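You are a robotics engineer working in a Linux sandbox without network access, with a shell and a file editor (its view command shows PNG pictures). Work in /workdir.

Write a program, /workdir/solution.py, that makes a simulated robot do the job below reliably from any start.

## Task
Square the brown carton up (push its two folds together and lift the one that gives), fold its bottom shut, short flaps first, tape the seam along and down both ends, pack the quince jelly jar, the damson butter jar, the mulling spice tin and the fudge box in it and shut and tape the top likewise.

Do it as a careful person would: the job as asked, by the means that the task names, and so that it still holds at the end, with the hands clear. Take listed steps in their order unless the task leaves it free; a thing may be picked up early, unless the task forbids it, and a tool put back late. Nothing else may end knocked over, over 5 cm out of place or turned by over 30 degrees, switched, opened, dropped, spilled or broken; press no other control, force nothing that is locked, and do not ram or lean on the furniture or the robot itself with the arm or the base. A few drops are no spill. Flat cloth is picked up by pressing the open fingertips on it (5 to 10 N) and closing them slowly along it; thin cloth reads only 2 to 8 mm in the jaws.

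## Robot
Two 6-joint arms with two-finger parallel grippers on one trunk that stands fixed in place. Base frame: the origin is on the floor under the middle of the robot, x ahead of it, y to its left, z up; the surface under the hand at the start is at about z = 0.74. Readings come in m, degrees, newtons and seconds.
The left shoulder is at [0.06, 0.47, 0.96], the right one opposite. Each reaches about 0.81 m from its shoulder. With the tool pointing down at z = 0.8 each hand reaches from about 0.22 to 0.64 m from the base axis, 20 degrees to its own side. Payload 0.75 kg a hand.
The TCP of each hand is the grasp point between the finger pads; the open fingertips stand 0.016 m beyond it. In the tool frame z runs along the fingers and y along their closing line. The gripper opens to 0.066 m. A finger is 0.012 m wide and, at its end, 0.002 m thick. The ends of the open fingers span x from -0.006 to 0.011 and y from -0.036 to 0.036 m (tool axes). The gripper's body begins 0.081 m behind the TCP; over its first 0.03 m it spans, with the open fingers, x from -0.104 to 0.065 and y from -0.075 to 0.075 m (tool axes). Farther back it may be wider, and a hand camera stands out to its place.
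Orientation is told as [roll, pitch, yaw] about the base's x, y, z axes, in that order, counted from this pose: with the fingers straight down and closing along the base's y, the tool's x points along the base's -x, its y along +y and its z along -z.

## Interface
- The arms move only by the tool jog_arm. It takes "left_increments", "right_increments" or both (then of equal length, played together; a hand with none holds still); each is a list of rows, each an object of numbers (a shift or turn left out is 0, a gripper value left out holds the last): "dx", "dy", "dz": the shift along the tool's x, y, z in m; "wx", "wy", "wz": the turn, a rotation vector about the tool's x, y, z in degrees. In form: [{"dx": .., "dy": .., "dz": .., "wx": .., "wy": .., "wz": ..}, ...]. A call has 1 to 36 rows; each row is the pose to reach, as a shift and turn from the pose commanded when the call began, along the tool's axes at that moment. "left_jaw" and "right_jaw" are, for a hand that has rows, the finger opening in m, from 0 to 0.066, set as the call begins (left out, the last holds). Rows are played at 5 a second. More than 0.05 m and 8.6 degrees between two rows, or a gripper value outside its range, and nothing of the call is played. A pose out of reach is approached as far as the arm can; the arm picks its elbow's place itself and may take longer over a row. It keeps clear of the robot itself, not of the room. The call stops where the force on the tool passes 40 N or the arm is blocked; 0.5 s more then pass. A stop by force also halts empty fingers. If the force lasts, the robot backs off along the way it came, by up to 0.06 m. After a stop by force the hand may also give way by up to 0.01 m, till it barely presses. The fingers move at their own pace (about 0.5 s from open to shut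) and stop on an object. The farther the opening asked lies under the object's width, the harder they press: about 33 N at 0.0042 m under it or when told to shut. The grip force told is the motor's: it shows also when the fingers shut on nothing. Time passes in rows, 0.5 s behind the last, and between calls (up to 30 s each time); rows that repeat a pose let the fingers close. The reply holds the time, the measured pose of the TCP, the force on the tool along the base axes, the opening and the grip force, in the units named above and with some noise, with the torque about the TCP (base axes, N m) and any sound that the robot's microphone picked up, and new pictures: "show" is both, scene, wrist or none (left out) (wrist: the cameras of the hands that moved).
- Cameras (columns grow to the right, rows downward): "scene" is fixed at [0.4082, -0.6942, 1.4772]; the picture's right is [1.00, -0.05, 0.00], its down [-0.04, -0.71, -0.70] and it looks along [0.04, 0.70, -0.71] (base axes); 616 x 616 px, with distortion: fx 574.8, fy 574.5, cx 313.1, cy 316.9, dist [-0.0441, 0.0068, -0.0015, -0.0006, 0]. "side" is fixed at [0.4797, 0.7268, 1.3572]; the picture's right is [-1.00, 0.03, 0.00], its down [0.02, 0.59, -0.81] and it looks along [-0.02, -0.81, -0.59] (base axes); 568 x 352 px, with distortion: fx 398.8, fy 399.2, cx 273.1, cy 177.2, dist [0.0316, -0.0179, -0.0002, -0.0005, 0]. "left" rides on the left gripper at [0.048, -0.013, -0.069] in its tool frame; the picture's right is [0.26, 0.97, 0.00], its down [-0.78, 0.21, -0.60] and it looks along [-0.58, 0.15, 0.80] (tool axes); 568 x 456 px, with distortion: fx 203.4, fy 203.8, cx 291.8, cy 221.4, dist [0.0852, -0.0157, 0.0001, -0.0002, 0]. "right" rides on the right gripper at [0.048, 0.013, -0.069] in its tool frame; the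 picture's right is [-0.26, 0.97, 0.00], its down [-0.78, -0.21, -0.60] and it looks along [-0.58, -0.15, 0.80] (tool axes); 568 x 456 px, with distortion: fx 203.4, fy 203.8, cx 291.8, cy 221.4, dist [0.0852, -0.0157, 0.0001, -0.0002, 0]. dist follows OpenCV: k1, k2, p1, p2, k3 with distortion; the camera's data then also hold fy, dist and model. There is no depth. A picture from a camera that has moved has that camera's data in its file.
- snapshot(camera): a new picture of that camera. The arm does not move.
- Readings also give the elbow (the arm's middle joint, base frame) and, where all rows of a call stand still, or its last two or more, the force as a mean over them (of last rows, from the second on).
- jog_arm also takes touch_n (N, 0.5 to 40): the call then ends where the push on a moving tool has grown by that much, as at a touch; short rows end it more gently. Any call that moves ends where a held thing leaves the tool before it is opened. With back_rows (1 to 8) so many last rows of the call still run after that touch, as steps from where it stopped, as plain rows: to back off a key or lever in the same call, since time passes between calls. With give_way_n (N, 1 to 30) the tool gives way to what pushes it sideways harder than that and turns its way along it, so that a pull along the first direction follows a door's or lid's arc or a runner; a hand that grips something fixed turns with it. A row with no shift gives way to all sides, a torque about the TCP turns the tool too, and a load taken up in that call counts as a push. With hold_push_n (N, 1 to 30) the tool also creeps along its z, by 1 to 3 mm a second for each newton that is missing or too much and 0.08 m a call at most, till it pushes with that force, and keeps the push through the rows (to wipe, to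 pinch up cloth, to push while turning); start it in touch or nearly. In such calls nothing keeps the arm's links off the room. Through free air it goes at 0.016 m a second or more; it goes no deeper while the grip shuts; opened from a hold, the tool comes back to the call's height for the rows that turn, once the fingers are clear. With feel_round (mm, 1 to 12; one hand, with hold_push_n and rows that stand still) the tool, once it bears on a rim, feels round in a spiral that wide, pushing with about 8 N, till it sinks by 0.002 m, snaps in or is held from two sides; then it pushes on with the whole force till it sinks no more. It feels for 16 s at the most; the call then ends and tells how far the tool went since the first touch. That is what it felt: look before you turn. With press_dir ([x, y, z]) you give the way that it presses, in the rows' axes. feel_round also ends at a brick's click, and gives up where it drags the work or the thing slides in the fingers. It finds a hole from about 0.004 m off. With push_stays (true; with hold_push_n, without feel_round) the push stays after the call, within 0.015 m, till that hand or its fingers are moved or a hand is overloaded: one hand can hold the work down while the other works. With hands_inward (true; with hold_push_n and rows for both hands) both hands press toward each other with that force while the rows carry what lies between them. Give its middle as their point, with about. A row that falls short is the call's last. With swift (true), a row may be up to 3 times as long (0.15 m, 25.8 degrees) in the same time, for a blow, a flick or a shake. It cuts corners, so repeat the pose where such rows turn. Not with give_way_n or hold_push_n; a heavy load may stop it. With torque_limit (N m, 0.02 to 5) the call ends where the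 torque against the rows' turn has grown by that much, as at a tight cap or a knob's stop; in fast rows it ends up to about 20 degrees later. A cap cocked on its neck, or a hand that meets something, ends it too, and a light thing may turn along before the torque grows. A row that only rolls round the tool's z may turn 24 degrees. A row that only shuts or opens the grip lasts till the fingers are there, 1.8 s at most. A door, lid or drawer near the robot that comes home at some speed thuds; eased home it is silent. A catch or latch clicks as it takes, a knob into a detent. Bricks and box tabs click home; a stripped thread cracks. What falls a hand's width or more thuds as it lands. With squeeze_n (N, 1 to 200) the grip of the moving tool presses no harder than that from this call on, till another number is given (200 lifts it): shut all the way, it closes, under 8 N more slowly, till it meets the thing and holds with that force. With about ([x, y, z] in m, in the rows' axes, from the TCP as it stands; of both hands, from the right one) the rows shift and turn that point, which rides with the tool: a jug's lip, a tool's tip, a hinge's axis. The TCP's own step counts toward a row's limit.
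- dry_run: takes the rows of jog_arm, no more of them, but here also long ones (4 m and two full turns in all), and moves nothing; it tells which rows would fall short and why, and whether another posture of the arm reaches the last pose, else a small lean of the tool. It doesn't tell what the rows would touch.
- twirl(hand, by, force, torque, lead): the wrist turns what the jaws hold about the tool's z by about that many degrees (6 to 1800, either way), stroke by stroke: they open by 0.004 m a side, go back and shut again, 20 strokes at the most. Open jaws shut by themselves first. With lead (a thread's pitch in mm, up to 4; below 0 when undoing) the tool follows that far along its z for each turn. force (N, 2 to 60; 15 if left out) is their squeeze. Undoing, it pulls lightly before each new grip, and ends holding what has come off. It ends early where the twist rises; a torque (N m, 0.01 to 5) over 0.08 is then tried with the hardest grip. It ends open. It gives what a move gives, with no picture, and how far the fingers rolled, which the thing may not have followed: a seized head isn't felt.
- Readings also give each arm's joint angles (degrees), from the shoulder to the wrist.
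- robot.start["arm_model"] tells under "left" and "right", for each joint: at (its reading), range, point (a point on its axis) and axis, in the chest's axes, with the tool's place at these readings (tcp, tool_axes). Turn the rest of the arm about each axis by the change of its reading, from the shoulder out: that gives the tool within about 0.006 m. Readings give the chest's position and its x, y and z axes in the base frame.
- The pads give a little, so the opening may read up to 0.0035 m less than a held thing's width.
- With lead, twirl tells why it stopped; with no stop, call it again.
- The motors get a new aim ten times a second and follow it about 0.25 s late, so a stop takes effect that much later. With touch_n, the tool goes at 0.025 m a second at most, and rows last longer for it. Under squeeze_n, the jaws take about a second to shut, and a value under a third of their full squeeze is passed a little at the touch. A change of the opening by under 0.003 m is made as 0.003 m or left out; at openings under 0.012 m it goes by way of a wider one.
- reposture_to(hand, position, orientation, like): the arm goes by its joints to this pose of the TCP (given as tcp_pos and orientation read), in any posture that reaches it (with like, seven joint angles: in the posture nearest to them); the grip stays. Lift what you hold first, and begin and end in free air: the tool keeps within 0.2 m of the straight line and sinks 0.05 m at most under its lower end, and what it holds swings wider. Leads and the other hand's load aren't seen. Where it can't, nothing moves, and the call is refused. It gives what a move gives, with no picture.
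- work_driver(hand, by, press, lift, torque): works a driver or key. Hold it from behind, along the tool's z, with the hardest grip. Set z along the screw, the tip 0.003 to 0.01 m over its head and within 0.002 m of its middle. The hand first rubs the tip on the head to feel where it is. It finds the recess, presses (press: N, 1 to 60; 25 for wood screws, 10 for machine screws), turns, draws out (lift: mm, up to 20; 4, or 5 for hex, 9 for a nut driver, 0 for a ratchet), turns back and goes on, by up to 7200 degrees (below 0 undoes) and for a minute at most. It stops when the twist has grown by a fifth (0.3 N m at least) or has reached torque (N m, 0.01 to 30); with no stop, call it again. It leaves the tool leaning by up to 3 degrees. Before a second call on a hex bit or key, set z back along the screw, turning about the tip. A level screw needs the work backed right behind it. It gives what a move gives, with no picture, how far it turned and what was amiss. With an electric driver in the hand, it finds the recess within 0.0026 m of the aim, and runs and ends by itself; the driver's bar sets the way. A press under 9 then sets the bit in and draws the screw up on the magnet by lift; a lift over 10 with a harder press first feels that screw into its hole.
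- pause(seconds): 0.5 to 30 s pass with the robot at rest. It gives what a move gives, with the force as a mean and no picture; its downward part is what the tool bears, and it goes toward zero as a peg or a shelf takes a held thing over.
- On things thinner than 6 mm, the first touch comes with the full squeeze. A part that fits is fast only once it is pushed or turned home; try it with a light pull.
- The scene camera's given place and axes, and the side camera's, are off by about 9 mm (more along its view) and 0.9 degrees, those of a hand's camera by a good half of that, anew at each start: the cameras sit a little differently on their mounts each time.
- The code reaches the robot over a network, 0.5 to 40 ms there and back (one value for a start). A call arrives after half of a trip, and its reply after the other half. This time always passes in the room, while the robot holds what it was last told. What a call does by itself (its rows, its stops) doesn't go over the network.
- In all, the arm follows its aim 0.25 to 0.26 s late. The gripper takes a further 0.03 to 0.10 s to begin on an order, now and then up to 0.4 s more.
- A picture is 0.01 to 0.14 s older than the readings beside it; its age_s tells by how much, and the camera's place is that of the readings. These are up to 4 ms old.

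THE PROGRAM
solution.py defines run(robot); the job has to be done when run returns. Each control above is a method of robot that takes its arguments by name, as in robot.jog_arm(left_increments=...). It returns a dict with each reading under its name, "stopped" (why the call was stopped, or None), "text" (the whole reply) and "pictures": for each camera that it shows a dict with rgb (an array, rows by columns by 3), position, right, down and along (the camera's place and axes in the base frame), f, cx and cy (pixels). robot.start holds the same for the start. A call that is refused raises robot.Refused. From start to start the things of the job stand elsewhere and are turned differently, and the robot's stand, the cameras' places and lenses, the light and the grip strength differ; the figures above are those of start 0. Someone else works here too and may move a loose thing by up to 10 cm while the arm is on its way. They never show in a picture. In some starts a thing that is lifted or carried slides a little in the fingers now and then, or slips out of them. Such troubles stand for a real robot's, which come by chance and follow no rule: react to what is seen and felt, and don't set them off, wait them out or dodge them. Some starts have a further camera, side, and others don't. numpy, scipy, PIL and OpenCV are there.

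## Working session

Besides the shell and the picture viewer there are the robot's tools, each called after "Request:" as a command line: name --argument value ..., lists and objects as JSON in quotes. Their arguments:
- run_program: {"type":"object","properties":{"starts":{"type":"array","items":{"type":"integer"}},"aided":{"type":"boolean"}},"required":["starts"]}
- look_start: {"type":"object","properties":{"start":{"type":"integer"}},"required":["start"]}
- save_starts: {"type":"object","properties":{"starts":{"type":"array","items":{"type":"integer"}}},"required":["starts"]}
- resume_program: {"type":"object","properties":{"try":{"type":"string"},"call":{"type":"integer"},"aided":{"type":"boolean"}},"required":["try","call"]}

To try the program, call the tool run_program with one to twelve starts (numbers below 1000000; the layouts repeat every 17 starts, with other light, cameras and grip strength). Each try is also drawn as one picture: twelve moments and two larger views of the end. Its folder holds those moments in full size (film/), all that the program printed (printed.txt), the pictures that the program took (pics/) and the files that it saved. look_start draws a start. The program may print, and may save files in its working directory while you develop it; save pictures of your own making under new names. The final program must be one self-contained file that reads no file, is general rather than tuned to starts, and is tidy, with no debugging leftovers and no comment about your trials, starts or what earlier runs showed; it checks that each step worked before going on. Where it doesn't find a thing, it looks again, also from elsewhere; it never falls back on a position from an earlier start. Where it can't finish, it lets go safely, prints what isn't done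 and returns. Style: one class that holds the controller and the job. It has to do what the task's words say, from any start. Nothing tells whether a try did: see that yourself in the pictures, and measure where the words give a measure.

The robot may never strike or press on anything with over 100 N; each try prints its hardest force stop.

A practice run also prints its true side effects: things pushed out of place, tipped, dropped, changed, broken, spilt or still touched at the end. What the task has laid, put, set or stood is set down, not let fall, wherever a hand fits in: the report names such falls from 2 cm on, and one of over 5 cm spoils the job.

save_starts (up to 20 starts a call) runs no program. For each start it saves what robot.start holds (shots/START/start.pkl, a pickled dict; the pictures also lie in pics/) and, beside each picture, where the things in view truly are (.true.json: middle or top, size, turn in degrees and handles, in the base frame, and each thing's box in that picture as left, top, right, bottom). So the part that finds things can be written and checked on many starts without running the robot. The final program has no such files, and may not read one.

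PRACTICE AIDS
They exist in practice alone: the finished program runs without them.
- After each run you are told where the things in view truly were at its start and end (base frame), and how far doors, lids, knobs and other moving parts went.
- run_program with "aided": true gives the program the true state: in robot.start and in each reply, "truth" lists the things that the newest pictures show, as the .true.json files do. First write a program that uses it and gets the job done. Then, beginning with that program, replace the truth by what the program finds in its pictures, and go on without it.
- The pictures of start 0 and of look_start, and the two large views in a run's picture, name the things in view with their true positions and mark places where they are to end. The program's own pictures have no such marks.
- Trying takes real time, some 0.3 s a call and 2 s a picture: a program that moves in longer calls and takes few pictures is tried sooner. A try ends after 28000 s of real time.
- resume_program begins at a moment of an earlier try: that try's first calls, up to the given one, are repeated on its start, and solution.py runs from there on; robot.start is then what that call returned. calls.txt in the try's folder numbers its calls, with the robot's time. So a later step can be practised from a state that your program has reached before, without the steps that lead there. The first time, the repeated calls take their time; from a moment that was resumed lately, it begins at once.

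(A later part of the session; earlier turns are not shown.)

```bash
cd /workdir/src; wc -l *; cat a_math.py; cat b_motion.py
```

```text
  131 a_math.py
  144 b_motion.py
    4 build.sh
    3 c_sight.py
  456 d_job.py
  107 fake2.py
    1 guns.json
   14 t1.py
   11 t2.py
  196 w_dev.py
   36 x_pop.py
 1103 total
"""Erects a flat carton, tapes its bottom, packs four goods in it and tapes its top.

A pose is a pair (point between the fingertips, tool axes). The standing carton's own
coordinates are a along the seam, b to the left of it and h up from the rim.
"""
import cv2
import numpy as np
from scipy.spatial.transform import Rotation

HANDS = ('left', 'right')
TABLE = 0.74

# Arms
SHOULDER = {'left': np.array([0.06, 0.47, 0.96]), 'right': np.array([0.06, -0.47, 0.96])}
JOINT_SIGN = {'left': np.array([-1, 1, 1, -1, 1, -1]), 'right': np.ones(6)}
JOINT_RANGE = np.array([[-175, 175], [-104, 70], [2, 178], [-175, 175], [-105, 126], [-175, 175]])
UPPER_ARM, ELBOW_OFFSET, FOREARM, WRIST_TO_TIP, TCP_TO_TIP = 0.3, 0.05955, 0.3, 0.2157, 0.016
TOOL_DOWN = np.diag([-1.0, 1.0, -1.0])
OPEN = 0.066

# Carton, between the middles of its walls
HALF_LONG, HALF_WIDE, WALL, FLAP = 0.1118, 0.0767, 0.101, 0.076
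RIM_UPSIDE_DOWN, RIM_UPRIGHT, FLOOR = TABLE + 0.176, TABLE + 0.105, TABLE + 0.008
FAR, LEFT, NEAR, RIGHT = range(4)

# Goods: width in the jaws and height
GOODS = {'fudge box': (0.052, 0.036), 'spice tin': (0.052, 0.05),
         'quince jar': (0.054, 0.072), 'damson jar': (0.054, 0.072)}
BOARD = TABLE + 0.008

# Tape gun: u runs from the handle to the head, v across it, w up as it lies
GUN_MIDDLE_HEIGHT = TABLE + 0.029
GUN_GRIP = np.array([-0.05, -0.0165, -0.006])
GUN_ROLLER = np.array([0.1415, -0.05, 0.0])
GUN_DROOP = 48


def vec(*values):
    return np.array(values, float)


def cos(angle):
    return np.cos(np.radians(angle))


def sin(angle):
    return np.sin(np.radians(angle))


def rot_x(angle):
    return np.array([[1, 0, 0], [0, cos(angle), -sin(angle)], [0, sin(angle), cos(angle)]])


def rot_y(angle):
    return np.array([[cos(angle), 0, sin(angle)], [0, 1, 0], [-sin(angle), 0, cos(angle)]])


def rot_z(angle):
    return np.array([[cos(angle), -sin(angle), 0], [sin(angle), cos(angle), 0], [0, 0, 1]])


def from_rotvec(turn):
    return Rotation.from_rotvec(turn, degrees=True).as_matrix()


def to_rotvec(axes):
    return Rotation.from_matrix(axes).as_rotvec(degrees=True)


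def aim(azimuth, tilt, spin=0):
    """Tool axes with the fingers tilted from straight down toward an azimuth, spun about themselves."""
    return rot_z(azimuth) @ rot_y(180 - tilt) @ rot_z(spin)


def lean(azimuth, tilt, axes):
    """The tool axes with the fingertips swung toward an azimuth."""
    return rot_z(azimuth) @ rot_y(-tilt) @ rot_z(-azimuth) @ axes


def raised(pose, height):
    return pose[0] + vec(0, 0, height), pose[1]


def sweep(first, last, step=10):
    return np.linspace(first, last, int(np.ceil(abs(last - first) / step)) + 1)


def arm_chain(hand, joints):
    """The elbow, the wrist, the fingertip pose and the six joint axes."""
    q = joints * JOINT_SIGN[hand]
    waist = rot_z(q[0])
    elbow = SHOULDER[hand] + waist @ rot_y(q[1]) @ vec(ELBOW_OFFSET, 0, UPPER_ARM)
    forearm = waist @ rot_y(q[1] + q[2])
    wrist = elbow + FOREARM * forearm[:, 2]
    rolled = forearm @ rot_z(q[3])
    tool = rolled @ rot_y(q[4]) @ rot_z(q[5])
    axes = np.array([vec(0, 0, 1), waist[:, 1], waist[:, 1], forearm[:, 2], rolled[:, 1], tool[:, 2]])
    return elbow, wrist, (wrist + WRIST_TO_TIP * tool[:, 2], tool), axes * JOINT_SIGN[hand][:, None]


def forward(hand, joints):
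    return arm_chain(hand, joints)[2]


def inverse(hand, pose, near=None):
    """Joint angles for a pose, nearest to `near` or else with the wrist bent down; None out of reach."""
    wrist = pose[0] - WRIST_TO_TIP * pose[1][:, 2] - SHOULDER[hand]
    out, reach = np.hypot(wrist[0], wrist[1]), np.linalg.norm(wrist)
    upper, offset = np.hypot(ELBOW_OFFSET, UPPER_ARM), np.arctan2(ELBOW_OFFSET, UPPER_ARM)
    if not 0.05 < reach < upper + FOREARM:
        return None
    lift = np.arccos((upper ** 2 + reach ** 2 - FOREARM ** 2) / (2 * upper * reach))
    bend = np.arccos((upper ** 2 + FOREARM ** 2 - reach ** 2) / (2 * upper * FOREARM))
    arm = np.degrees([np.arctan2(wrist[1], wrist[0]), np.arctan2(out, wrist[2]) - lift - offset,
                      np.pi - bend + offset])
    m = (rot_z(arm[0]) @ rot_y(arm[1] + arm[2])).T @ pose[1]
    options = [np.r_[arm, np.degrees([np.arctan2(s * m[1, 2], s * m[0, 2]), s * np.arccos(np.clip(m[2, 2], -1, 1)),
                                      np.arctan2(s * m[2, 1], -s * m[2, 0])])] * JOINT_SIGN[hand] for s in (1, -1)]
    joints = options[0] if near is None else min(options, key=lambda q: np.abs(q - near).sum())
    return joints if np.all((joints > JOINT_RANGE[:, 0]) & (joints < JOINT_RANGE[:, 1])) else None


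def friction_lag(hand, joints, sense):
    """How far each joint trails its command after turning in the given sense (-1 to 1)."""
    elbow, wrist, (_, tool), _ = arm_chain(hand, joints)
    elbow, wrist = elbow - SHOULDER[hand], wrist - SHOULDER[hand]
    outward = vec(wrist[0], wrist[1], 0) / np.hypot(wrist[0], wrist[1])
    load = 9.81 * (0.775 * elbow + 1.275 * wrist + 0.063 * tool[:, 2]) @ outward
    rising = vec(-0.12, -0.55 + 0.12 * load, 0, -0.2, -0.22, -0.2)
    falling = vec(0.12, 0.4 + 0.25 * load, 0.8, 0.2, 0.22, 0.2)
    return (rising + falling) / 2 + (rising - falling) / 2 * sense


class CartonPacker:
    """The controller of both arms, the eyes and the job."""

    def __init__(self, robot):
        self.robot = robot
        self.reading = robot.start
        self.joints = {hand: self.read_joints(hand) for hand in HANDS}
        self.goal = {hand: self.pose(hand) for hand in HANDS}
        self.sent = dict(self.goal)
        self.sense = {hand: np.zeros(6) for hand in HANDS}
        self.sounds = []
        self.init_sight()

    # ---------------------------------------------------------------- moving

    def call(self, control, **arguments):
        reply = getattr(self.robot, control)(**arguments)
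        self.reading = {**self.reading, 'stopped': None, **reply}
        for line in reply.get('text', '').splitlines():
            if line.startswith('heard:'):
                self.sounds += [sound.strip() for sound in line[6:].split(',')]
        return reply

    def read_pose(self, hand):
        axes = Rotation.from_euler('xyz', self.reading[hand + '_orientation'], degrees=True).as_matrix() @ TOOL_DOWN
        return np.array(self.reading[hand + '_tcp_pos']) + TCP_TO_TIP * axes[:, 2], axes

    def read_joints(self, hand):
        return np.delete(np.array(self.reading[hand + '_joint angles'], float), 2)

    def pose(self, hand):
        return self.read_pose(hand)

    def lag(self, hand):
        """How far the fingertips are held off their goal."""
        return self.pose(hand)[0] - self.goal[hand][0]

    def width(self, hand):
        return self.reading[hand + '_grip_width']

    def reach(self, hand, pose, near):
        joints = inverse(hand, pose, near)
        if joints is None:
            raise RuntimeError(f'a place is out of the {hand} arm\'s reach')
        return joints

    def straight_path(self, hand, poses, step):
        path, (point, axes) = [], self.goal[hand]
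        for end_point, end_axes in poses:
            turn = to_rotvec(axes.T @ end_axes)
            count = max(1, int(np.ceil(max(np.linalg.norm(end_point - point) / step, np.linalg.norm(turn) / 6.2))))
            path += [(point + (end_point - point) * part, axes @ from_rotvec(turn * part))
                     for part in np.arange(1, count + 1) / count]
            point, axes = end_point, end_axes
        return path

    def swinging_path(self, hand, poses, step):
        """Straight lines for the fingertips on which the tool turns evenly by the joints, for long ways."""
        path, point, joints, parts = [], self.goal[hand][0], self.joints[hand], np.linspace(0, 1, 31)
        for pose in poses:
            change, shift = self.reach(hand, pose, None) - joints, pose[0] - point
            samples = [forward(hand, joints + change * part)[1] for part in parts]
            rows = np.cumsum([0] + [max(np.linalg.norm(shift) / 30 / step, np.abs(change).max() / 30 / 12,
                                        np.linalg.norm(to_rotvec(a.T @ b)) / 6.5) for a, b in zip(samples, samples[1:])])
            count = max(1, int(np.ceil(rows[-1])))
            path += [(point + shift * part, forward(hand, joints + change * part)[1])
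                     for part in np.interp(np.arange(1, count + 1) / count * rows[-1], rows, parts)]
            point, joints = pose[0], joints + change
        return path

    def commands(self, hand, path):
        """For each pose of a path: the pose to send, the joint angles and their sense of turning."""
        joints, sense, result = self.joints[hand], self.sense[hand], []
        for pose in path:
            following = self.reach(hand, pose, joints)
            sense = np.clip(sense + (following - joints) / 0.25, -1, 1)
            joints = following
            result.append((forward(hand, joints - friction_lag(hand, joints, sense)), joints, sense))
        return result

    def row(self, hand, pose):
        point, axes = self.sent[hand]
        shift = axes.T @ (pose[0] - point - TCP_TO_TIP * (pose[1][:, 2] - axes[:, 2]))
        return dict(zip(('dx', 'dy', 'dz', 'wx', 'wy', 'wz'), map(float, [*shift, *to_rotvec(axes.T @ pose[1])])))

    def plan(self, targets, step, hold, swing):
        """Paths of equal length for the hands and their commands, in rows that are short enough."""
        draw = self.swinging_path if swing else self.straight_path
        paths = {hand: draw(hand, poses if isinstance(poses, list) else [poses], step) for hand, poses in targets.items()}
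        count = max(map(len, paths.values())) + hold
        paths = {hand: path + path[-1:] * (count - len(path)) for hand, path in paths.items()}
        planned = {hand: self.commands(hand, path) for hand, path in paths.items()}
        longest = max(np.linalg.norm(np.diff([self.sent[hand][0]] + [command[0][0] for command in commands], axis=0), axis=1).max()
                      for hand, commands in planned.items())
        return self.plan(targets, 0.75 * step, hold, swing) if longest > 0.046 and step > 0.008 else (paths, planned, count)

    def move(self, step=0.028, hold=0, swing=False, left=None, right=None, **orders):
        """Takes the hands through a pose or a list of poses."""
        targets = {hand: poses for hand, poses in zip(HANDS, (left, right)) if poses is not None}
        paths, planned, count = self.plan(targets, step, hold, swing)
        done = 0
        while done < count:
            rows = {hand + '_increments': [self.row(hand, command[0]) for command in commands[done:done + 36]]
                    for hand, commands in planned.items()}
            stop = self.call('jog_arm', **rows, **orders).get('stopped')
            if stop:
                for hand in HANDS if 'force' in stop else paths:
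                    self.sent[hand], self.goal[hand] = self.read_pose(hand), self.pose(hand)
                    self.joints[hand] = self.read_joints(hand)
                if 'held thing left' not in stop:
                    raise RuntimeError('an arm was blocked')
                done = min(done + int(stop.split('row ')[1].split()[0]), count - 1)
                return self.move(step, **{hand: path[done:] for hand, path in paths.items()})
            done = min(done + 36, count)
            for hand, path in paths.items():
                self.sent[hand], self.joints[hand], self.sense[hand] = planned[hand][done - 1]
                self.goal[hand] = path[done - 1]

    def repose(self, hand, pose):
        """Goes to a pose from any posture, which also tells exactly what the arm is commanded."""
        self.joints[hand] = self.reach(hand, pose, None)
        point, axes = self.sent[hand] = self.commands(hand, [pose])[0][0]
        self.goal[hand] = pose
        self.call('reposture_to', hand=hand, position=(point - TCP_TO_TIP * axes[:, 2]).tolist(),
                  orientation=Rotation.from_matrix(axes @ TOOL_DOWN).as_euler('xyz', degrees=True).tolist(),
                  like=np.insert(self.joints[hand], 2, 0).tolist())

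    def grip(self, hand, opening, hold=2, **options):
        self.move(hold=hold, **{hand: self.goal[hand], hand + '_jaw': opening}, **options)

    def feel(self, steps, tries):
        """Steps each hand by its given shift until it no longer follows."""
        steps = dict(steps)
        for _ in range(tries):
            before = {hand: self.lag(hand) for hand in steps}
            self.move(**{hand: (self.goal[hand][0] + shift, self.goal[hand][1]) for hand, shift in steps.items()})
            steps = {hand: shift for hand, shift in steps.items()
                     if (before[hand] - self.lag(hand)) @ shift < 0.5 * shift @ shift
                     or -self.lag(hand) @ shift < 0.003 * np.linalg.norm(shift)}
            if not steps:
                return True
        return False
```

```bash
cd /workdir/src; cat c_sight.py; cat d_job.py
```

```text
    def init_sight(self):
        self.goods, self.gun, self.flaps, self.skew = {}, None, np.zeros(4), 0.0

    # ---------------------------------------------------------------- places on the carton

    def flat(self, along, across, height):
        """A point by the lying carton: along its tube and to the left of the panel that lies on the table."""
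        return vec(*self.centre, 0) + rot_z(self.turn) @ vec(along, across, height)

    def at(self, a, b, h):
        return vec(*self.centre, self.rim) + rot_z(self.turn) @ vec(a, b, h)

    def on_flap(self, side, angle, radius, along=0.0):
        """A point on the outside of a flap that is folded in by the angle."""
        hinge, drop = (0.108, 0.004) if side in (FAR, NEAR) else (0.0735, 0.0)
        return self.at(*rot_z(90 * side) @ vec(hinge - radius * sin(angle) + 0.002 * cos(angle), along,
                                               radius * cos(angle) + 0.002 * sin(angle) - drop))

    def lookout(self, hand):
        """A pose clear of the work from which the hand's camera sees the standing carton."""
        side = 1 if hand == 'left' else -1
        axes = aim(-55 * side, 42)
        return vec(*self.centre, self.rim) - 0.27 * axes[:, 2], axes

    # ---------------------------------------------------------------- the job

    def survey(self):
        self.move(left=(vec(0.34, 0.14, 1.04), aim(0, 14)), right=(vec(0.34, -0.4, 1.04), aim(0, 14)), swing=True)
        for hand in HANDS:
            self.repose(hand, self.goal[hand])
        self.find_flat_carton()
        self.find_goods()
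        self.find_gun()
        ahead = self.centre[0]
        self.bottom_place = vec(max(0.385, ahead - 0.08), -0.115), -22
        self.turning_place = vec(max(0.335, ahead - 0.1), -0.14), 0
        self.top_place = vec(max(0.385, ahead - 0.08), -0.13), -33

    def square_up(self):
        for _ in range(3):
            self.raise_walls()
            self.see_lying_carton()
            if self.opening > 40:
                return
        raise RuntimeError('the carton does not open')

    def raise_walls(self):
        """Pushes the two folds together, lifts the right one and bends the creases past square."""
        turn, start = self.turn, self.opening if self.opening > 8 else 0
        along, inward, up = rot_z(turn).T
        left_fold = self.flat(0, 0.113, TABLE + 0.005)
        right_fold = self.flat(0, -0.11 - 2 * HALF_WIDE * cos(start), TABLE + 0.007 + 2 * HALF_WIDE * sin(start))
        tilt = np.interp(np.linalg.norm(left_fold - SHOULDER['left']), (0.62, 0.73), (25, 52))
        left_axes, right_axes = aim(turn - 66, tilt), aim(turn + 90, 22)
        self.move(left=(left_fold + 0.02 * inward + 0.09 * up, left_axes), left_jaw=0.0, swing=True,
                  right=(right_fold - 0.025 * inward + 0.09 * up, right_axes), right_jaw=0.04)
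        self.see_lying_carton(close=True)
        self.move(left=raised(self.goal['left'], -0.072), right=raised(self.goal['right'], -0.09 if start else -0.072))
        if not self.feel({hand: -0.004 * up for hand in HANDS[:1 if start else 2]}, 12):
            raise RuntimeError('the table is not where it was seen')
        self.move(left=(self.pose('left')[0] - 0.015 * inward, left_axes), step=0.01,
                  right=(self.pose('right')[0] + 0.018 * inward + 0.002 * up, right_axes))
        for _ in range(9):
            self.move(left=(self.goal['left'][0] - 0.003 * inward, left_axes),
                      right=(self.goal['right'][0] + 0.005 * inward, right_axes))
            if self.lag('right') @ inward < (-0.004 if start else -0.010):
                break
        stop = self.goal['left'][0]
        hinge = self.goal['right'][0] + inward * (self.lag('right') @ inward) + 0.15 * (cos(start) * inward - sin(start) * up)
        room = min((place - left_fold[:2]) @ inward[:2] for place, _ in self.goods.values())

        def shift(angle):
            """The carton is carried off the robot's stand early on and away from the goods later."""
            return (np.clip(0.395 - self.centre[0], 0, 0.025) * np.clip(angle / 20, 0, 1) * along
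                    - np.clip(0.225 - room, 0, 0.06) * np.clip((angle - 50) / 40, 0, 1) * inward)

        def right_pose(angle):
            radius = np.interp(angle, (0, 20, 32, 60, 90), (0.138, 0.137, 0.144, 0.144, 0.139))
            return hinge + shift(angle) + radius * (sin(angle) * up - cos(angle) * inward), right_axes

        def left_pose(angle):
            height = np.interp(angle, (25, 45, 80, 100), (0, 0.002, 0.003, 0.026))
            return (stop + shift(angle) + height * (up + inward * np.tan(np.radians(max(angle - 90, 0)))),
                    aim(turn - np.interp(angle, (50, 95), (66, 86)), np.interp(angle, (50, 100), (tilt, 62))))

        for angles in (sweep(start + 3, max(start + 3, 45), 3.5), sweep(max(start, 45) + 4, 105, 4)):
            self.move(right=[right_pose(angle) for angle in angles], left=[left_pose(angle) for angle in angles])
        for angle in (112, 118, 123, 128):
            self.move(right=right_pose(angle), left=left_pose(angle))
            if self.lag('right') @ inward < -0.009:
                break
        angles = sweep(angle - 10, 40)
        back = [(right_pose(angle)[0] + shift(90) - shift(angle), right_axes) for angle in angles]
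        self.move(right=back + [(back[-1][0] - 0.04 * inward, right_axes)], left=[left_pose(max(angle, 100)) for angle in angles])
        self.move(left=[raised(self.goal['left'], 0.13), (self.flat(-0.06, 0.15, 1.04), aim(turn - 60, 30))], swing=True,
                  right=[raised(self.goal['right'], 0.1), (self.flat(-0.1, -0.22, 1.04), aim(turn + 50, 30))])

    def stand_up(self):
        """Pinches the upper wall, stands the tube bottom up and shears it square."""
        def roof(along, tilt, height=0.0):
            return (self.flat(along, -2 * HALF_WIDE * cos(self.opening) + 0.01,
                              TABLE + 0.005 + 2 * HALF_WIDE * sin(self.opening) + height), aim(self.turn, tilt, -90))

        self.move(right=roof(-0.15, 50, 0.1), right_jaw=OPEN, swing=True)
        self.see_lying_carton(close=True)
        self.move(right=roof(-0.145, 56, 0.012))
        self.move(right=[roof(-0.1, 60, 0.012), roof(-0.06, 70, 0.012), roof(-0.033, 85, 0.008)], step=0.016)
        self.grip('right', 0.0)
        if not 0.001 < self.width('right') < 0.008:
            raise RuntimeError('the carton\'s wall is not in the jaws')
        self.move(right=raised(self.goal['right'], 0.98 - self.goal['right'][0][2]))
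        pitched = self.turn + 90
        self.centre, self.turn = self.bottom_place
        self.rim = RIM_UPSIDE_DOWN

        def hanging(azimuth, height):
            return self.at(0, 0, height) + rot_z(azimuth) @ vec(0, -HALF_WIDE, 0), aim(azimuth, 0)

        self.move(right=[(vec(0.45, -0.17, 0.99), aim(pitched, 0)), hanging(pitched + 25, 0.045), hanging(180 + self.turn, 0.015)],
                  left=[(self.at(-0.2, 0.14, 0.15), aim(self.turn - 15, 35)), (self.at(-0.22, -0.01, 0.13), aim(self.turn, 50))],
                  swing=True)
        self.feel({'right': vec(0, 0, -0.005)}, 10)
        self.see_standing_carton()
        axes = aim(self.turn, 50)
        self.centre = self.at(HALF_WIDE * sin(self.skew), 0, 0)[:2]
        self.move(left=[(self.at(-0.2, -0.035, 0.07), axes), (self.at(-0.19, -0.035, 0.015), axes),
                        (self.at(-0.15, -0.035, 0.015), axes)], left_jaw=0.0)
        self.move(left=(self.at(-0.095, -0.035, 0.015), axes), step=0.012)
        self.move(left=[(self.at(-0.16, -0.035, 0.015), axes), (self.at(-0.19, -0.02, 0.08), axes)], left_jaw=0.04)
        self.grip('right', 0.05)
        axes = aim(180 + self.turn, 0)
        self.move(right=[(self.at(0, 0.07, 0.04), lean(self.turn + 90, 8, axes)),
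                         (self.at(0, 0.06, 0.1), lean(self.turn + 90, 18, axes)),
                         (self.at(0.02, 0, 0.14), lean(self.turn + 90, 15, aim(self.turn + 130, 0)))])

    def shut_flaps(self):
        self.see_standing_carton()
        self.fold_short_flaps()
        if self.rim == RIM_UPSIDE_DOWN:
            self.twist_left_flap_in()
        self.fold_long_flaps()
        self.hold_seam()

    def fold_short_flaps(self):
        """Folds both at once, so that the carton stays put, and leaves the right hand's open fingers on them."""
        right_axes, left_axes = aim(self.turn, 0, -90), aim(self.turn, 50)

        def far(angle):
            point = self.on_flap(FAR, angle, np.interp(angle, (20, 100), (0.055, FLAP)),
                                 np.interp(angle, (40, 90), (0, -0.018)))
            return point - rot_z(self.turn) @ vec(0.035, 0, 0), right_axes

        def near(angle):
            return self.on_flap(NEAR, angle, np.interp(angle, (0, 100), (0.055, 0.042))), left_axes

        self.move(right=(self.at(0.085, 0, 0.11), lean(self.turn + 90, 5, right_axes)), right_jaw=OPEN,
                  left=(self.at(-0.16, 0, 0.08), left_axes), left_jaw=0.04, swing=True)
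        self.move(right=far(-15), left=near(-20))
        angles = sweep(-5, 105 if self.rim == RIM_UPSIDE_DOWN else 101)
        self.move(right=[far(angle) for angle in angles], left=[near(angle) for angle in angles])
        self.move(left=(self.at(-0.17, 0, 0.06), left_axes))

    def twist_left_flap_in(self):
        """Turns the left flap by a pinch on its end, which does not push the empty carton away."""
        def pinch(angle, back=0.0, height=0.0):
            return (self.on_flap(LEFT, angle, 0.052, 0.082 + back) + vec(0, 0, height),
                    from_rotvec(rot_z(self.turn)[:, 0] * angle) @ aim(self.turn, 80))

        self.move(left=pinch(0, 0.085, 0.01), left_jaw=0.05, swing=True)
        self.see_standing_carton(close=True)
        self.move(left=[pinch(0, 0.06), pinch(0)])
        self.grip('left', 0.0)
        self.move(left=[pinch(angle, 0, -0.005) for angle in sweep(0, 72, 6)])
        self.move(left=pinch(55), left_jaw=0.014, hold=1)
        self.move(left=pinch(45, 0.07))
        self.move(left=pinch(30, 0.09, 0.05))

    def fold_long_flaps(self):
        self.see_standing_carton(close=True)
        left_axes, right_axes = aim(self.turn - 70, 55), aim(self.turn + 90, 55)

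        def push(side, angle, along):
            if angle < -30:
                out = np.interp(angle, (-60, -30), (0.17, 0.105))
                return self.at(*rot_z(90 * side) @ vec(out, along, np.interp(angle, (-60, -30), (0.0, 0.03))))
            return self.on_flap(side, angle, np.interp(angle, (-30, 30, 90), (0.05, 0.052, 0.04)), along)

        first = self.flaps[LEFT] - 20
        self.move(left=[(self.at(-0.19, 0.12, 0.1), aim(self.turn - 30, 50)),
                        (push(LEFT, max(first, -60), 0.06) + rot_z(self.turn) @ vec(-0.015, 0.03, 0.02), left_axes)],
                  left_jaw=0.03, swing=True)
        if first < 0:
            self.move(left=[(push(LEFT, angle, 0.06), left_axes) for angle in sweep(max(first, -60), 60)],
                      right=(self.goal['right'][0], lean(self.turn + 90, 12, self.goal['right'][1])))
            first = 60
        self.move(right=(self.at(0.02, -0.03, 0.11), lean(self.turn + 90, 15, aim(self.turn, 0, -90))))
        start = max(self.flaps[RIGHT] - 30, -60)
        self.move(right=[(self.at(0.03, -0.15, 0.11), aim(self.turn + 90, 35)),
                         (push(RIGHT, start, 0.025) + rot_z(self.turn) @ vec(0, -0.02, 0), right_axes)], right_jaw=0.03,
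                  left=[(push(LEFT, angle, 0.06), left_axes) for angle in sweep(first, 90)]
                  + [(self.at(-0.04, 0.04, -0.015), left_axes)])
        self.see_standing_carton(close=True)
        self.move(right=[(push(RIGHT, angle, 0.025), right_axes) for angle in sweep(start, 90)]
                  + [(self.at(0.025, -0.035, -0.01), right_axes)])
        self.move(left=(self.at(-0.05, 0.07, 0.07), left_axes), right=(self.at(0.025, -0.07, 0.07), right_axes))

    def hold_seam(self):
        """Presses both long flaps down with the left hand's open fingers, one on each."""
        self.move(left=(self.at(-0.13, 0, 0.11), aim(self.turn, 50)), left_jaw=OPEN, right=self.lookout('right'), swing=True)
        self.see_standing_carton(close=True)
        axes = aim(self.turn, 50)
        self.move(left=[(self.at(-0.02, 0, 0.075), axes), (self.at(-0.02, 0, -0.035), axes)], step=0.02)

    # ---------------------------------------------------------------- taping

    def gun_grip(self, droop, height=0.0):
        """The right hand's pose on the gun at its resting place, the handle lifted so that the head droops."""
        middle, yaw = self.gun
        head = vec(0.15, 0, -0.025)
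        point = middle + rot_z(yaw) @ (head + rot_y(droop) @ (GUN_GRIP - head))
        return point + vec(0, 0, height - TCP_TO_TIP), aim(yaw, 0, 180)

    def gun_pose(self, a, h, tilt, b=0.0):
        """The right hand's pose for the roller's middle at a, b, h, the handle tilted toward the near end."""
        offset, tilt_error, side_error = self.gun_error
        gun = rot_z(self.turn) @ rot_x(-side_error) @ rot_y(tilt_error - tilt) @ np.array([[0, 1, 0], [0, 0, -1], [-1, 0, 0]])
        axes = gun @ rot_y(-GUN_DROOP) @ TOOL_DOWN @ rot_z(180)
        return self.at(*(vec(a, b, h) - offset)) + gun @ (GUN_GRIP - GUN_ROLLER) + TCP_TO_TIP * axes[:, 2], axes

    def suit_gun_to_wrist(self):
        """The wrist has a dead sector; there the jaws turn the gun by a few degrees as they shut."""
        middle, yaw = self.gun
        grip = middle + rot_z(yaw) @ GUN_GRIP
        toward = np.degrees(np.arctan2(grip[1] - SHOULDER['right'][1], grip[0] - SHOULDER['right'][0]))
        if abs(yaw - toward) < 10:
            yaw = toward + (10 if yaw - toward > -3 else -10)
        self.gun = grip - rot_z(yaw) @ GUN_GRIP, yaw

    def take_gun(self):
        self.suit_gun_to_wrist()
        self.move(right=self.gun_grip(0, 0.16), right_jaw=OPEN, swing=True)
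        self.find_gun()
        self.suit_gun_to_wrist()
        self.move(right=self.gun_grip(0, 0.07), swing=True)
        self.move(right=[self.gun_grip(0, 0.04), self.gun_grip(0)], step=0.018)
        self.grip('right', 0.0, hold=4, squeeze_n=10)
        if not 0.015 < self.width('right') < 0.035:
            raise RuntimeError('the tape gun\'s handle is not in the jaws')
        self.move(right=[self.gun_grip(droop) for droop in sweep(4, GUN_DROOP, 4)])
        self.grip('right', 0.0, squeeze_n=200)
        self.gun_error = vec(0, 0, -0.012), 0.0, 0.0

    def put_gun_back(self):
        self.move(right=self.gun_grip(GUN_DROOP, 0.09), swing=True)
        self.move(right=[self.gun_grip(GUN_DROOP, 0.02)] + [self.gun_grip(droop) for droop in sweep(GUN_DROOP, 0, 5)],
                  step=0.02)
        self.grip('right', OPEN)
        self.move(right=self.gun_grip(0, 0.18))
        self.find_gun()

    def tape_seam(self):
        self.take_gun()
        self.move(right=self.gun_grip(GUN_DROOP, 0.07))
        self.move(right=[self.gun_pose(0.15, 0.05, 0, -0.12), self.gun_pose(0.15, 0.035, 0)], swing=True)
        for _ in range(2):
            self.see_roller(0.15, 0.035)
            self.move(right=self.gun_pose(0.15, 0.035, 0))
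        self.lay_tape()
        self.move(right=[self.gun_pose(-0.16, 0.07, 35), self.gun_pose(-0.02, 0.08, 15, -0.17)],
                  left=[raised(self.goal['left'], 0.09), self.lookout('left')])
        self.see_tape()
        self.put_gun_back()

    def lay_tape(self):
        """One stroke up the far wall, along the seam and down the near wall, where the blade cuts it."""
        gun = self.gun_pose
        self.move(right=[gun(0.15, -0.055, 0), gun(0.135, -0.055, 0)], step=0.02)
        self.move(right=gun(0.097, -0.055, 0), step=0.01)
        self.move(right=[gun(0.097, -0.005, 0), gun(0.1, 0.012, 0), gun(0.095, 0.014, 0), gun(0.085, 0, 0),
                         gun(0.06, -0.004, 0)], step=0.006)
        self.see_roller(0.06, 0.015, pressed=True)
        axes = aim(self.turn - 70, 55)
        self.move(left=(self.at(-0.04, 0, 0.05), aim(self.turn, 50)))
        self.move(left=[(self.at(-0.08, 0.07, 0.06), aim(self.turn - 30, 30)), (self.at(0, 0.07, 0.05), axes)], swing=True)
        self.move(left=(self.at(0, 0.055, -0.03), axes), left_jaw=0.04, step=0.018)
        self.move(right=[gun(0.02, -0.004, 10), gun(-0.02, -0.005, 22), gun(-0.06, -0.008, 38), gun(-0.1, -0.012, 53)],
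                  step=0.01)
        self.move(right=[gun(-0.115, -0.01, 57), gun(-0.112, -0.02, 60), gun(-0.1, -0.025, 60), gun(-0.1, -0.065, 60)],
                  step=0.006)
        self.move(right=gun(-0.105, -0.065, 45))
        self.move(right=gun(-0.11, -0.06, 30))
        self.move(right=gun(-0.16, -0.04, 35), step=0.012)

    # ---------------------------------------------------------------- turning over and packing

    def clamp(self, hand, gap, h, pitch, spin, roll=0.0):
        """The pose of a hand at a long wall, `gap` off it, rolled about the line between the hands."""
        side = 1 if hand == 'left' else -1
        axes = from_rotvec(rot_z(self.turn)[:, 1] * roll) @ aim(self.turn - 90 * side, 90 - pitch, spin)
        return self.at(0, side * (0.0785 + gap), h), axes

    def both(self, poses_of):
        return {hand: poses_of(hand) for hand in HANDS}

    def squeeze(self, lag):
        across = rot_z(self.turn)[:, 1]
        for _ in range(8):
            self.move(left=(self.goal['left'][0] - 0.005 * across, self.goal['left'][1]),
                      right=(self.goal['right'][0] + 0.005 * across, self.goal['right'][1]))
            if (self.lag('left') - self.lag('right')) @ across > lag:
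                return (self.goal['left'][0] - self.goal['right'][0]) @ across / 2 - 0.0785
        raise RuntimeError('the carton is not between the hands')

    def turn_over(self):
        self.move(right=self.lookout('right'), swing=True)
        self.see_standing_carton()
        h = -WALL + 0.032
        self.move(**self.both(lambda hand: self.clamp(hand, 0.05, 0.04, 45, 180)), left_jaw=OPEN, right_jaw=OPEN, swing=True)
        self.see_standing_carton(close=True)
        self.move(**self.both(lambda hand: [self.clamp(hand, 0.03, h, 45, 180), self.clamp(hand, 0.008, h, 45, 180)]))
        gap = self.squeeze(0.014)
        first, poses = (self.centre, self.turn), {hand: [] for hand in HANDS}
        top, low = 0.95 - self.rim, RIM_UPRIGHT - 0.007 - self.rim
        stages = [(0.5 * part, 0, 45 - 15 * part, h + (top - h) * part ** 0.7) for part in np.linspace(0, 1, 9)[1:]] \
            + [(0.5 + 0.5 * part, 180 * part, 30 - 60 * part, top) for part in np.linspace(0, 1, 34)[1:]] \
            + [(1, 180, -30 - 15 * part, top + (low - top) * part) for part in np.linspace(0, 1, 7)[1:]]
        for part, roll, pitch, height in stages:
            self.centre, self.turn = (start + (end - start) * part for start, end in zip(first, self.turning_place))
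            for hand in HANDS:
                poses[hand].append(self.clamp(hand, gap - 0.008 * (1 - abs(pitch) / 45), height, pitch, 180, ROLL_SIGN * roll))
        self.move(**poses)
        self.rim = RIM_UPRIGHT
        self.move(**self.both(lambda hand: raised(self.goal[hand], -0.032)), step=0.008)
        self.move(**self.both(lambda hand: [self.clamp(hand, 0.035, -0.03, 45, 0), self.clamp(hand, 0.07, 0.12, 55, 0)]))

    def spread_flaps(self):
        """Bends both long flaps outward at once, to make room for the hand."""
        self.see_standing_carton()

        def inside(hand, angle, height=0.0):
            side = 1 if hand == 'left' else -1
            axes = lean(self.turn - 90 * side, np.interp(angle, (0, 60), (24, 4)), aim(self.turn + SPREAD_SPIN[hand], 0))
            inner_finger = self.on_flap(LEFT if side > 0 else RIGHT, -angle, 0.052) + vec(0, 0, height)
            outward = axes[:, 1] * np.sign(axes[:, 1] @ rot_z(self.turn)[:, 1] * side)
            return inner_finger + outward * np.interp(angle, (0, 60), (0.033, 0.033)), axes

        self.move(**self.both(lambda hand: inside(hand, -15, 0.06)), left_jaw=OPEN, right_jaw=OPEN, swing=True)
        self.move(**self.both(lambda hand: [inside(hand, -15)] + [inside(hand, angle) for angle in sweep(0, 112, 8)]))
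        self.move(**self.both(lambda hand: [inside(hand, 80), inside(hand, 50, 0.02), inside(hand, 40, 0.09)]))
        self.move(**self.both(self.lookout), swing=True)
        self.see_standing_carton()

    def grasp_pose(self, name, azimuth, tilt, height=0.0):
        return vec(*self.goods[name][0], BOARD + GOODS[name][1] - GRIP_DEPTH[name] + height), aim(azimuth, tilt)

    def pick(self, name, tilt):
        azimuth = self.choose_azimuth(name, tilt)
        self.move(left=self.grasp_pose(name, azimuth, tilt, 0.13), left_jaw=OPEN, swing=True)
        self.find_goods()
        self.move(left=self.grasp_pose(name, azimuth, tilt, 0.06))
        self.find_goods()
        self.move(left=[self.grasp_pose(name, azimuth, tilt, 0.04), self.grasp_pose(name, azimuth, tilt)], step=0.015)
        self.grip('left', 0.0, hold=4, squeeze_n=10 if name == 'fudge box' else 200)
        if not 0.04 < self.width('left') < 0.06:
            raise RuntimeError(f'the {name} is not in the jaws')
        self.move(left=self.grasp_pose(name, azimuth, tilt, 0.2 - GOODS[name][1]))

    def choose_azimuth(self, name, tilt):
        place, yaw = self.goods[name]
        toward = np.degrees(np.arctan2(*(place - SHOULDER['left'][:2])[::-1]))
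        others = [other[0] - place for key, other in self.goods.items() if key != name]
        if name == 'fudge box':
            options = [yaw - 90, yaw + 90]
        elif others:
            nearest = min(others, key=np.linalg.norm)
            options = np.degrees(np.arctan2(nearest[1], nearest[0])) + np.arange(45, 360, 90)
        else:
            options = [toward]
        return min(options, key=lambda azimuth: abs((azimuth - toward + 180) % 360 - 180))

    def bring_carton_near(self):
        """Pushes the carton to the left with the right hand, into the left arm's reach."""
        reach = np.sqrt(0.595 ** 2 - (self.centre[0] - SHOULDER['left'][0]) ** 2)
        way = SHOULDER['left'][1] - reach - self.centre[1]
        self.move(right=self.clamp('right', 0.13, 0.03, 35, 0), right_jaw=OPEN, swing=True)
        self.move(right=[self.clamp('right', 0.09, -0.06, 27, 0), self.clamp('right', 0.01, -0.06, 27, 0)])
        self.turn = 0
        self.move(right=self.clamp('right', -way, -0.06, 27, 0), step=0.012)
        self.centre = self.centre + vec(0, way)
        self.move(right=[self.clamp('right', 0.09, -0.06, 27, 0), self.clamp('right', 0.14, 0.05, 35, 0)])
        self.move(right=self.lookout('right'), swing=True)

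    def place(self, name, a, b, azimuth, tilt, tip=0.0):
        def pose(a, b, lift):
            axes = lean(self.turn, tip * np.clip((0.14 - lift) / 0.05, 0, 1), aim(self.turn + azimuth, tilt))
            height = FLOOR - self.rim + GOODS[name][1] - GRIP_DEPTH[name] + 0.026 * sin(tip) + lift
            return self.at(a, b, height), lean(self.turn - 90, np.interp(lift, (0.02, 0.1), (0, 10)), axes)

        self.move(left=pose(0, 0.14, 0.165), swing=True)
        self.see_standing_carton()
        self.move(left=[pose(a * 0.3, 0.06, 0.145), pose(a * 0.6, b * 0.4 + 0.01, 0.105), pose(a, b, 0.05)], step=0.02)
        self.move(left=pose(a, b, 0.004), step=0.012)
        self.grip('left', 0.063)
        self.move(left=[pose(a, b, 0.05), pose(a * 0.6, b * 0.4 + 0.01, 0.105), pose(a * 0.3, 0.06, 0.145), pose(0, 0.14, 0.165)])
        self.see_standing_carton()
        del self.goods[name]

    def pack_fudge(self):
        self.pick('fudge box', 11)
        self.bring_carton_near()
        self.place('fudge box', 0.055, -0.018, -90, 11, 22)

    def pack_tin(self):
        self.pick('spice tin', 15)
        self.place('spice tin', -0.005, -0.035, -90, 15)

    def pack_quince(self):
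        self.pick('quince jar', 3)
        self.place('quince jar', -0.005, 0.032, -90, 3)

    def pack_damson(self):
        self.pick('damson jar', 10)
        self.place('damson jar', -0.066, 0.0, -180, 10)

    def slide_to_top_place(self):
        def pose(hand, gap, h, pitch=27):
            point, axes = self.clamp(hand, gap, h, pitch, 25 if hand == 'right' else 0)
            return point, rot_z(-0.6 * self.turn) @ axes

        self.move(**self.both(lambda hand: pose(hand, 0.13, 0.04, 35)), left_jaw=0.0, right_jaw=0.0, swing=True)
        self.move(**self.both(lambda hand: [pose(hand, 0.09, -0.055), pose(hand, 0.008, -0.055)]))
        gap = self.squeeze(0.012)
        first, poses = (self.centre, self.turn), {hand: [] for hand in HANDS}
        for part in np.linspace(0, 1, 15):
            self.centre, self.turn = (start + (end - start) * part for start, end in zip(first, self.top_place))
            for hand in HANDS:
                poses[hand].append(pose(hand, gap, -0.055))
        self.move(**poses)
        self.move(**self.both(lambda hand: [pose(hand, 0.07, -0.055), pose(hand, 0.1, 0.0), pose(hand, 0.09, 0.1, 40)]))
        self.move(**self.both(self.lookout), swing=True)

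    def finish(self):
        self.move(right=self.lookout('right'), swing=True)
        self.see_tape()

    def steps(self):
        return [('find the things', self.survey), ('square the carton up', self.square_up),
                ('stand it bottom up', self.stand_up), ('fold the bottom shut', self.shut_flaps),
                ('tape the bottom', self.tape_seam), ('turn it over', self.turn_over),
                ('spread the top flaps', self.spread_flaps), ('pack the fudge box', self.pack_fudge),
                ('pack the tin', self.pack_tin), ('pack the quince jar', self.pack_quince),
                ('pack the damson jar', self.pack_damson), ('slide the carton', self.slide_to_top_place),
                ('fold the top shut', self.shut_flaps), ('tape the top', self.tape_seam), ('finish', self.finish)]


ROLL_SIGN = -1
SPREAD_SPIN = {'left': 0, 'right': 0}
GRIP_DEPTH = {'fudge box': 0.014, 'spice tin': 0.014, 'quince jar': 0.018, 'damson jar': 0.018}
```

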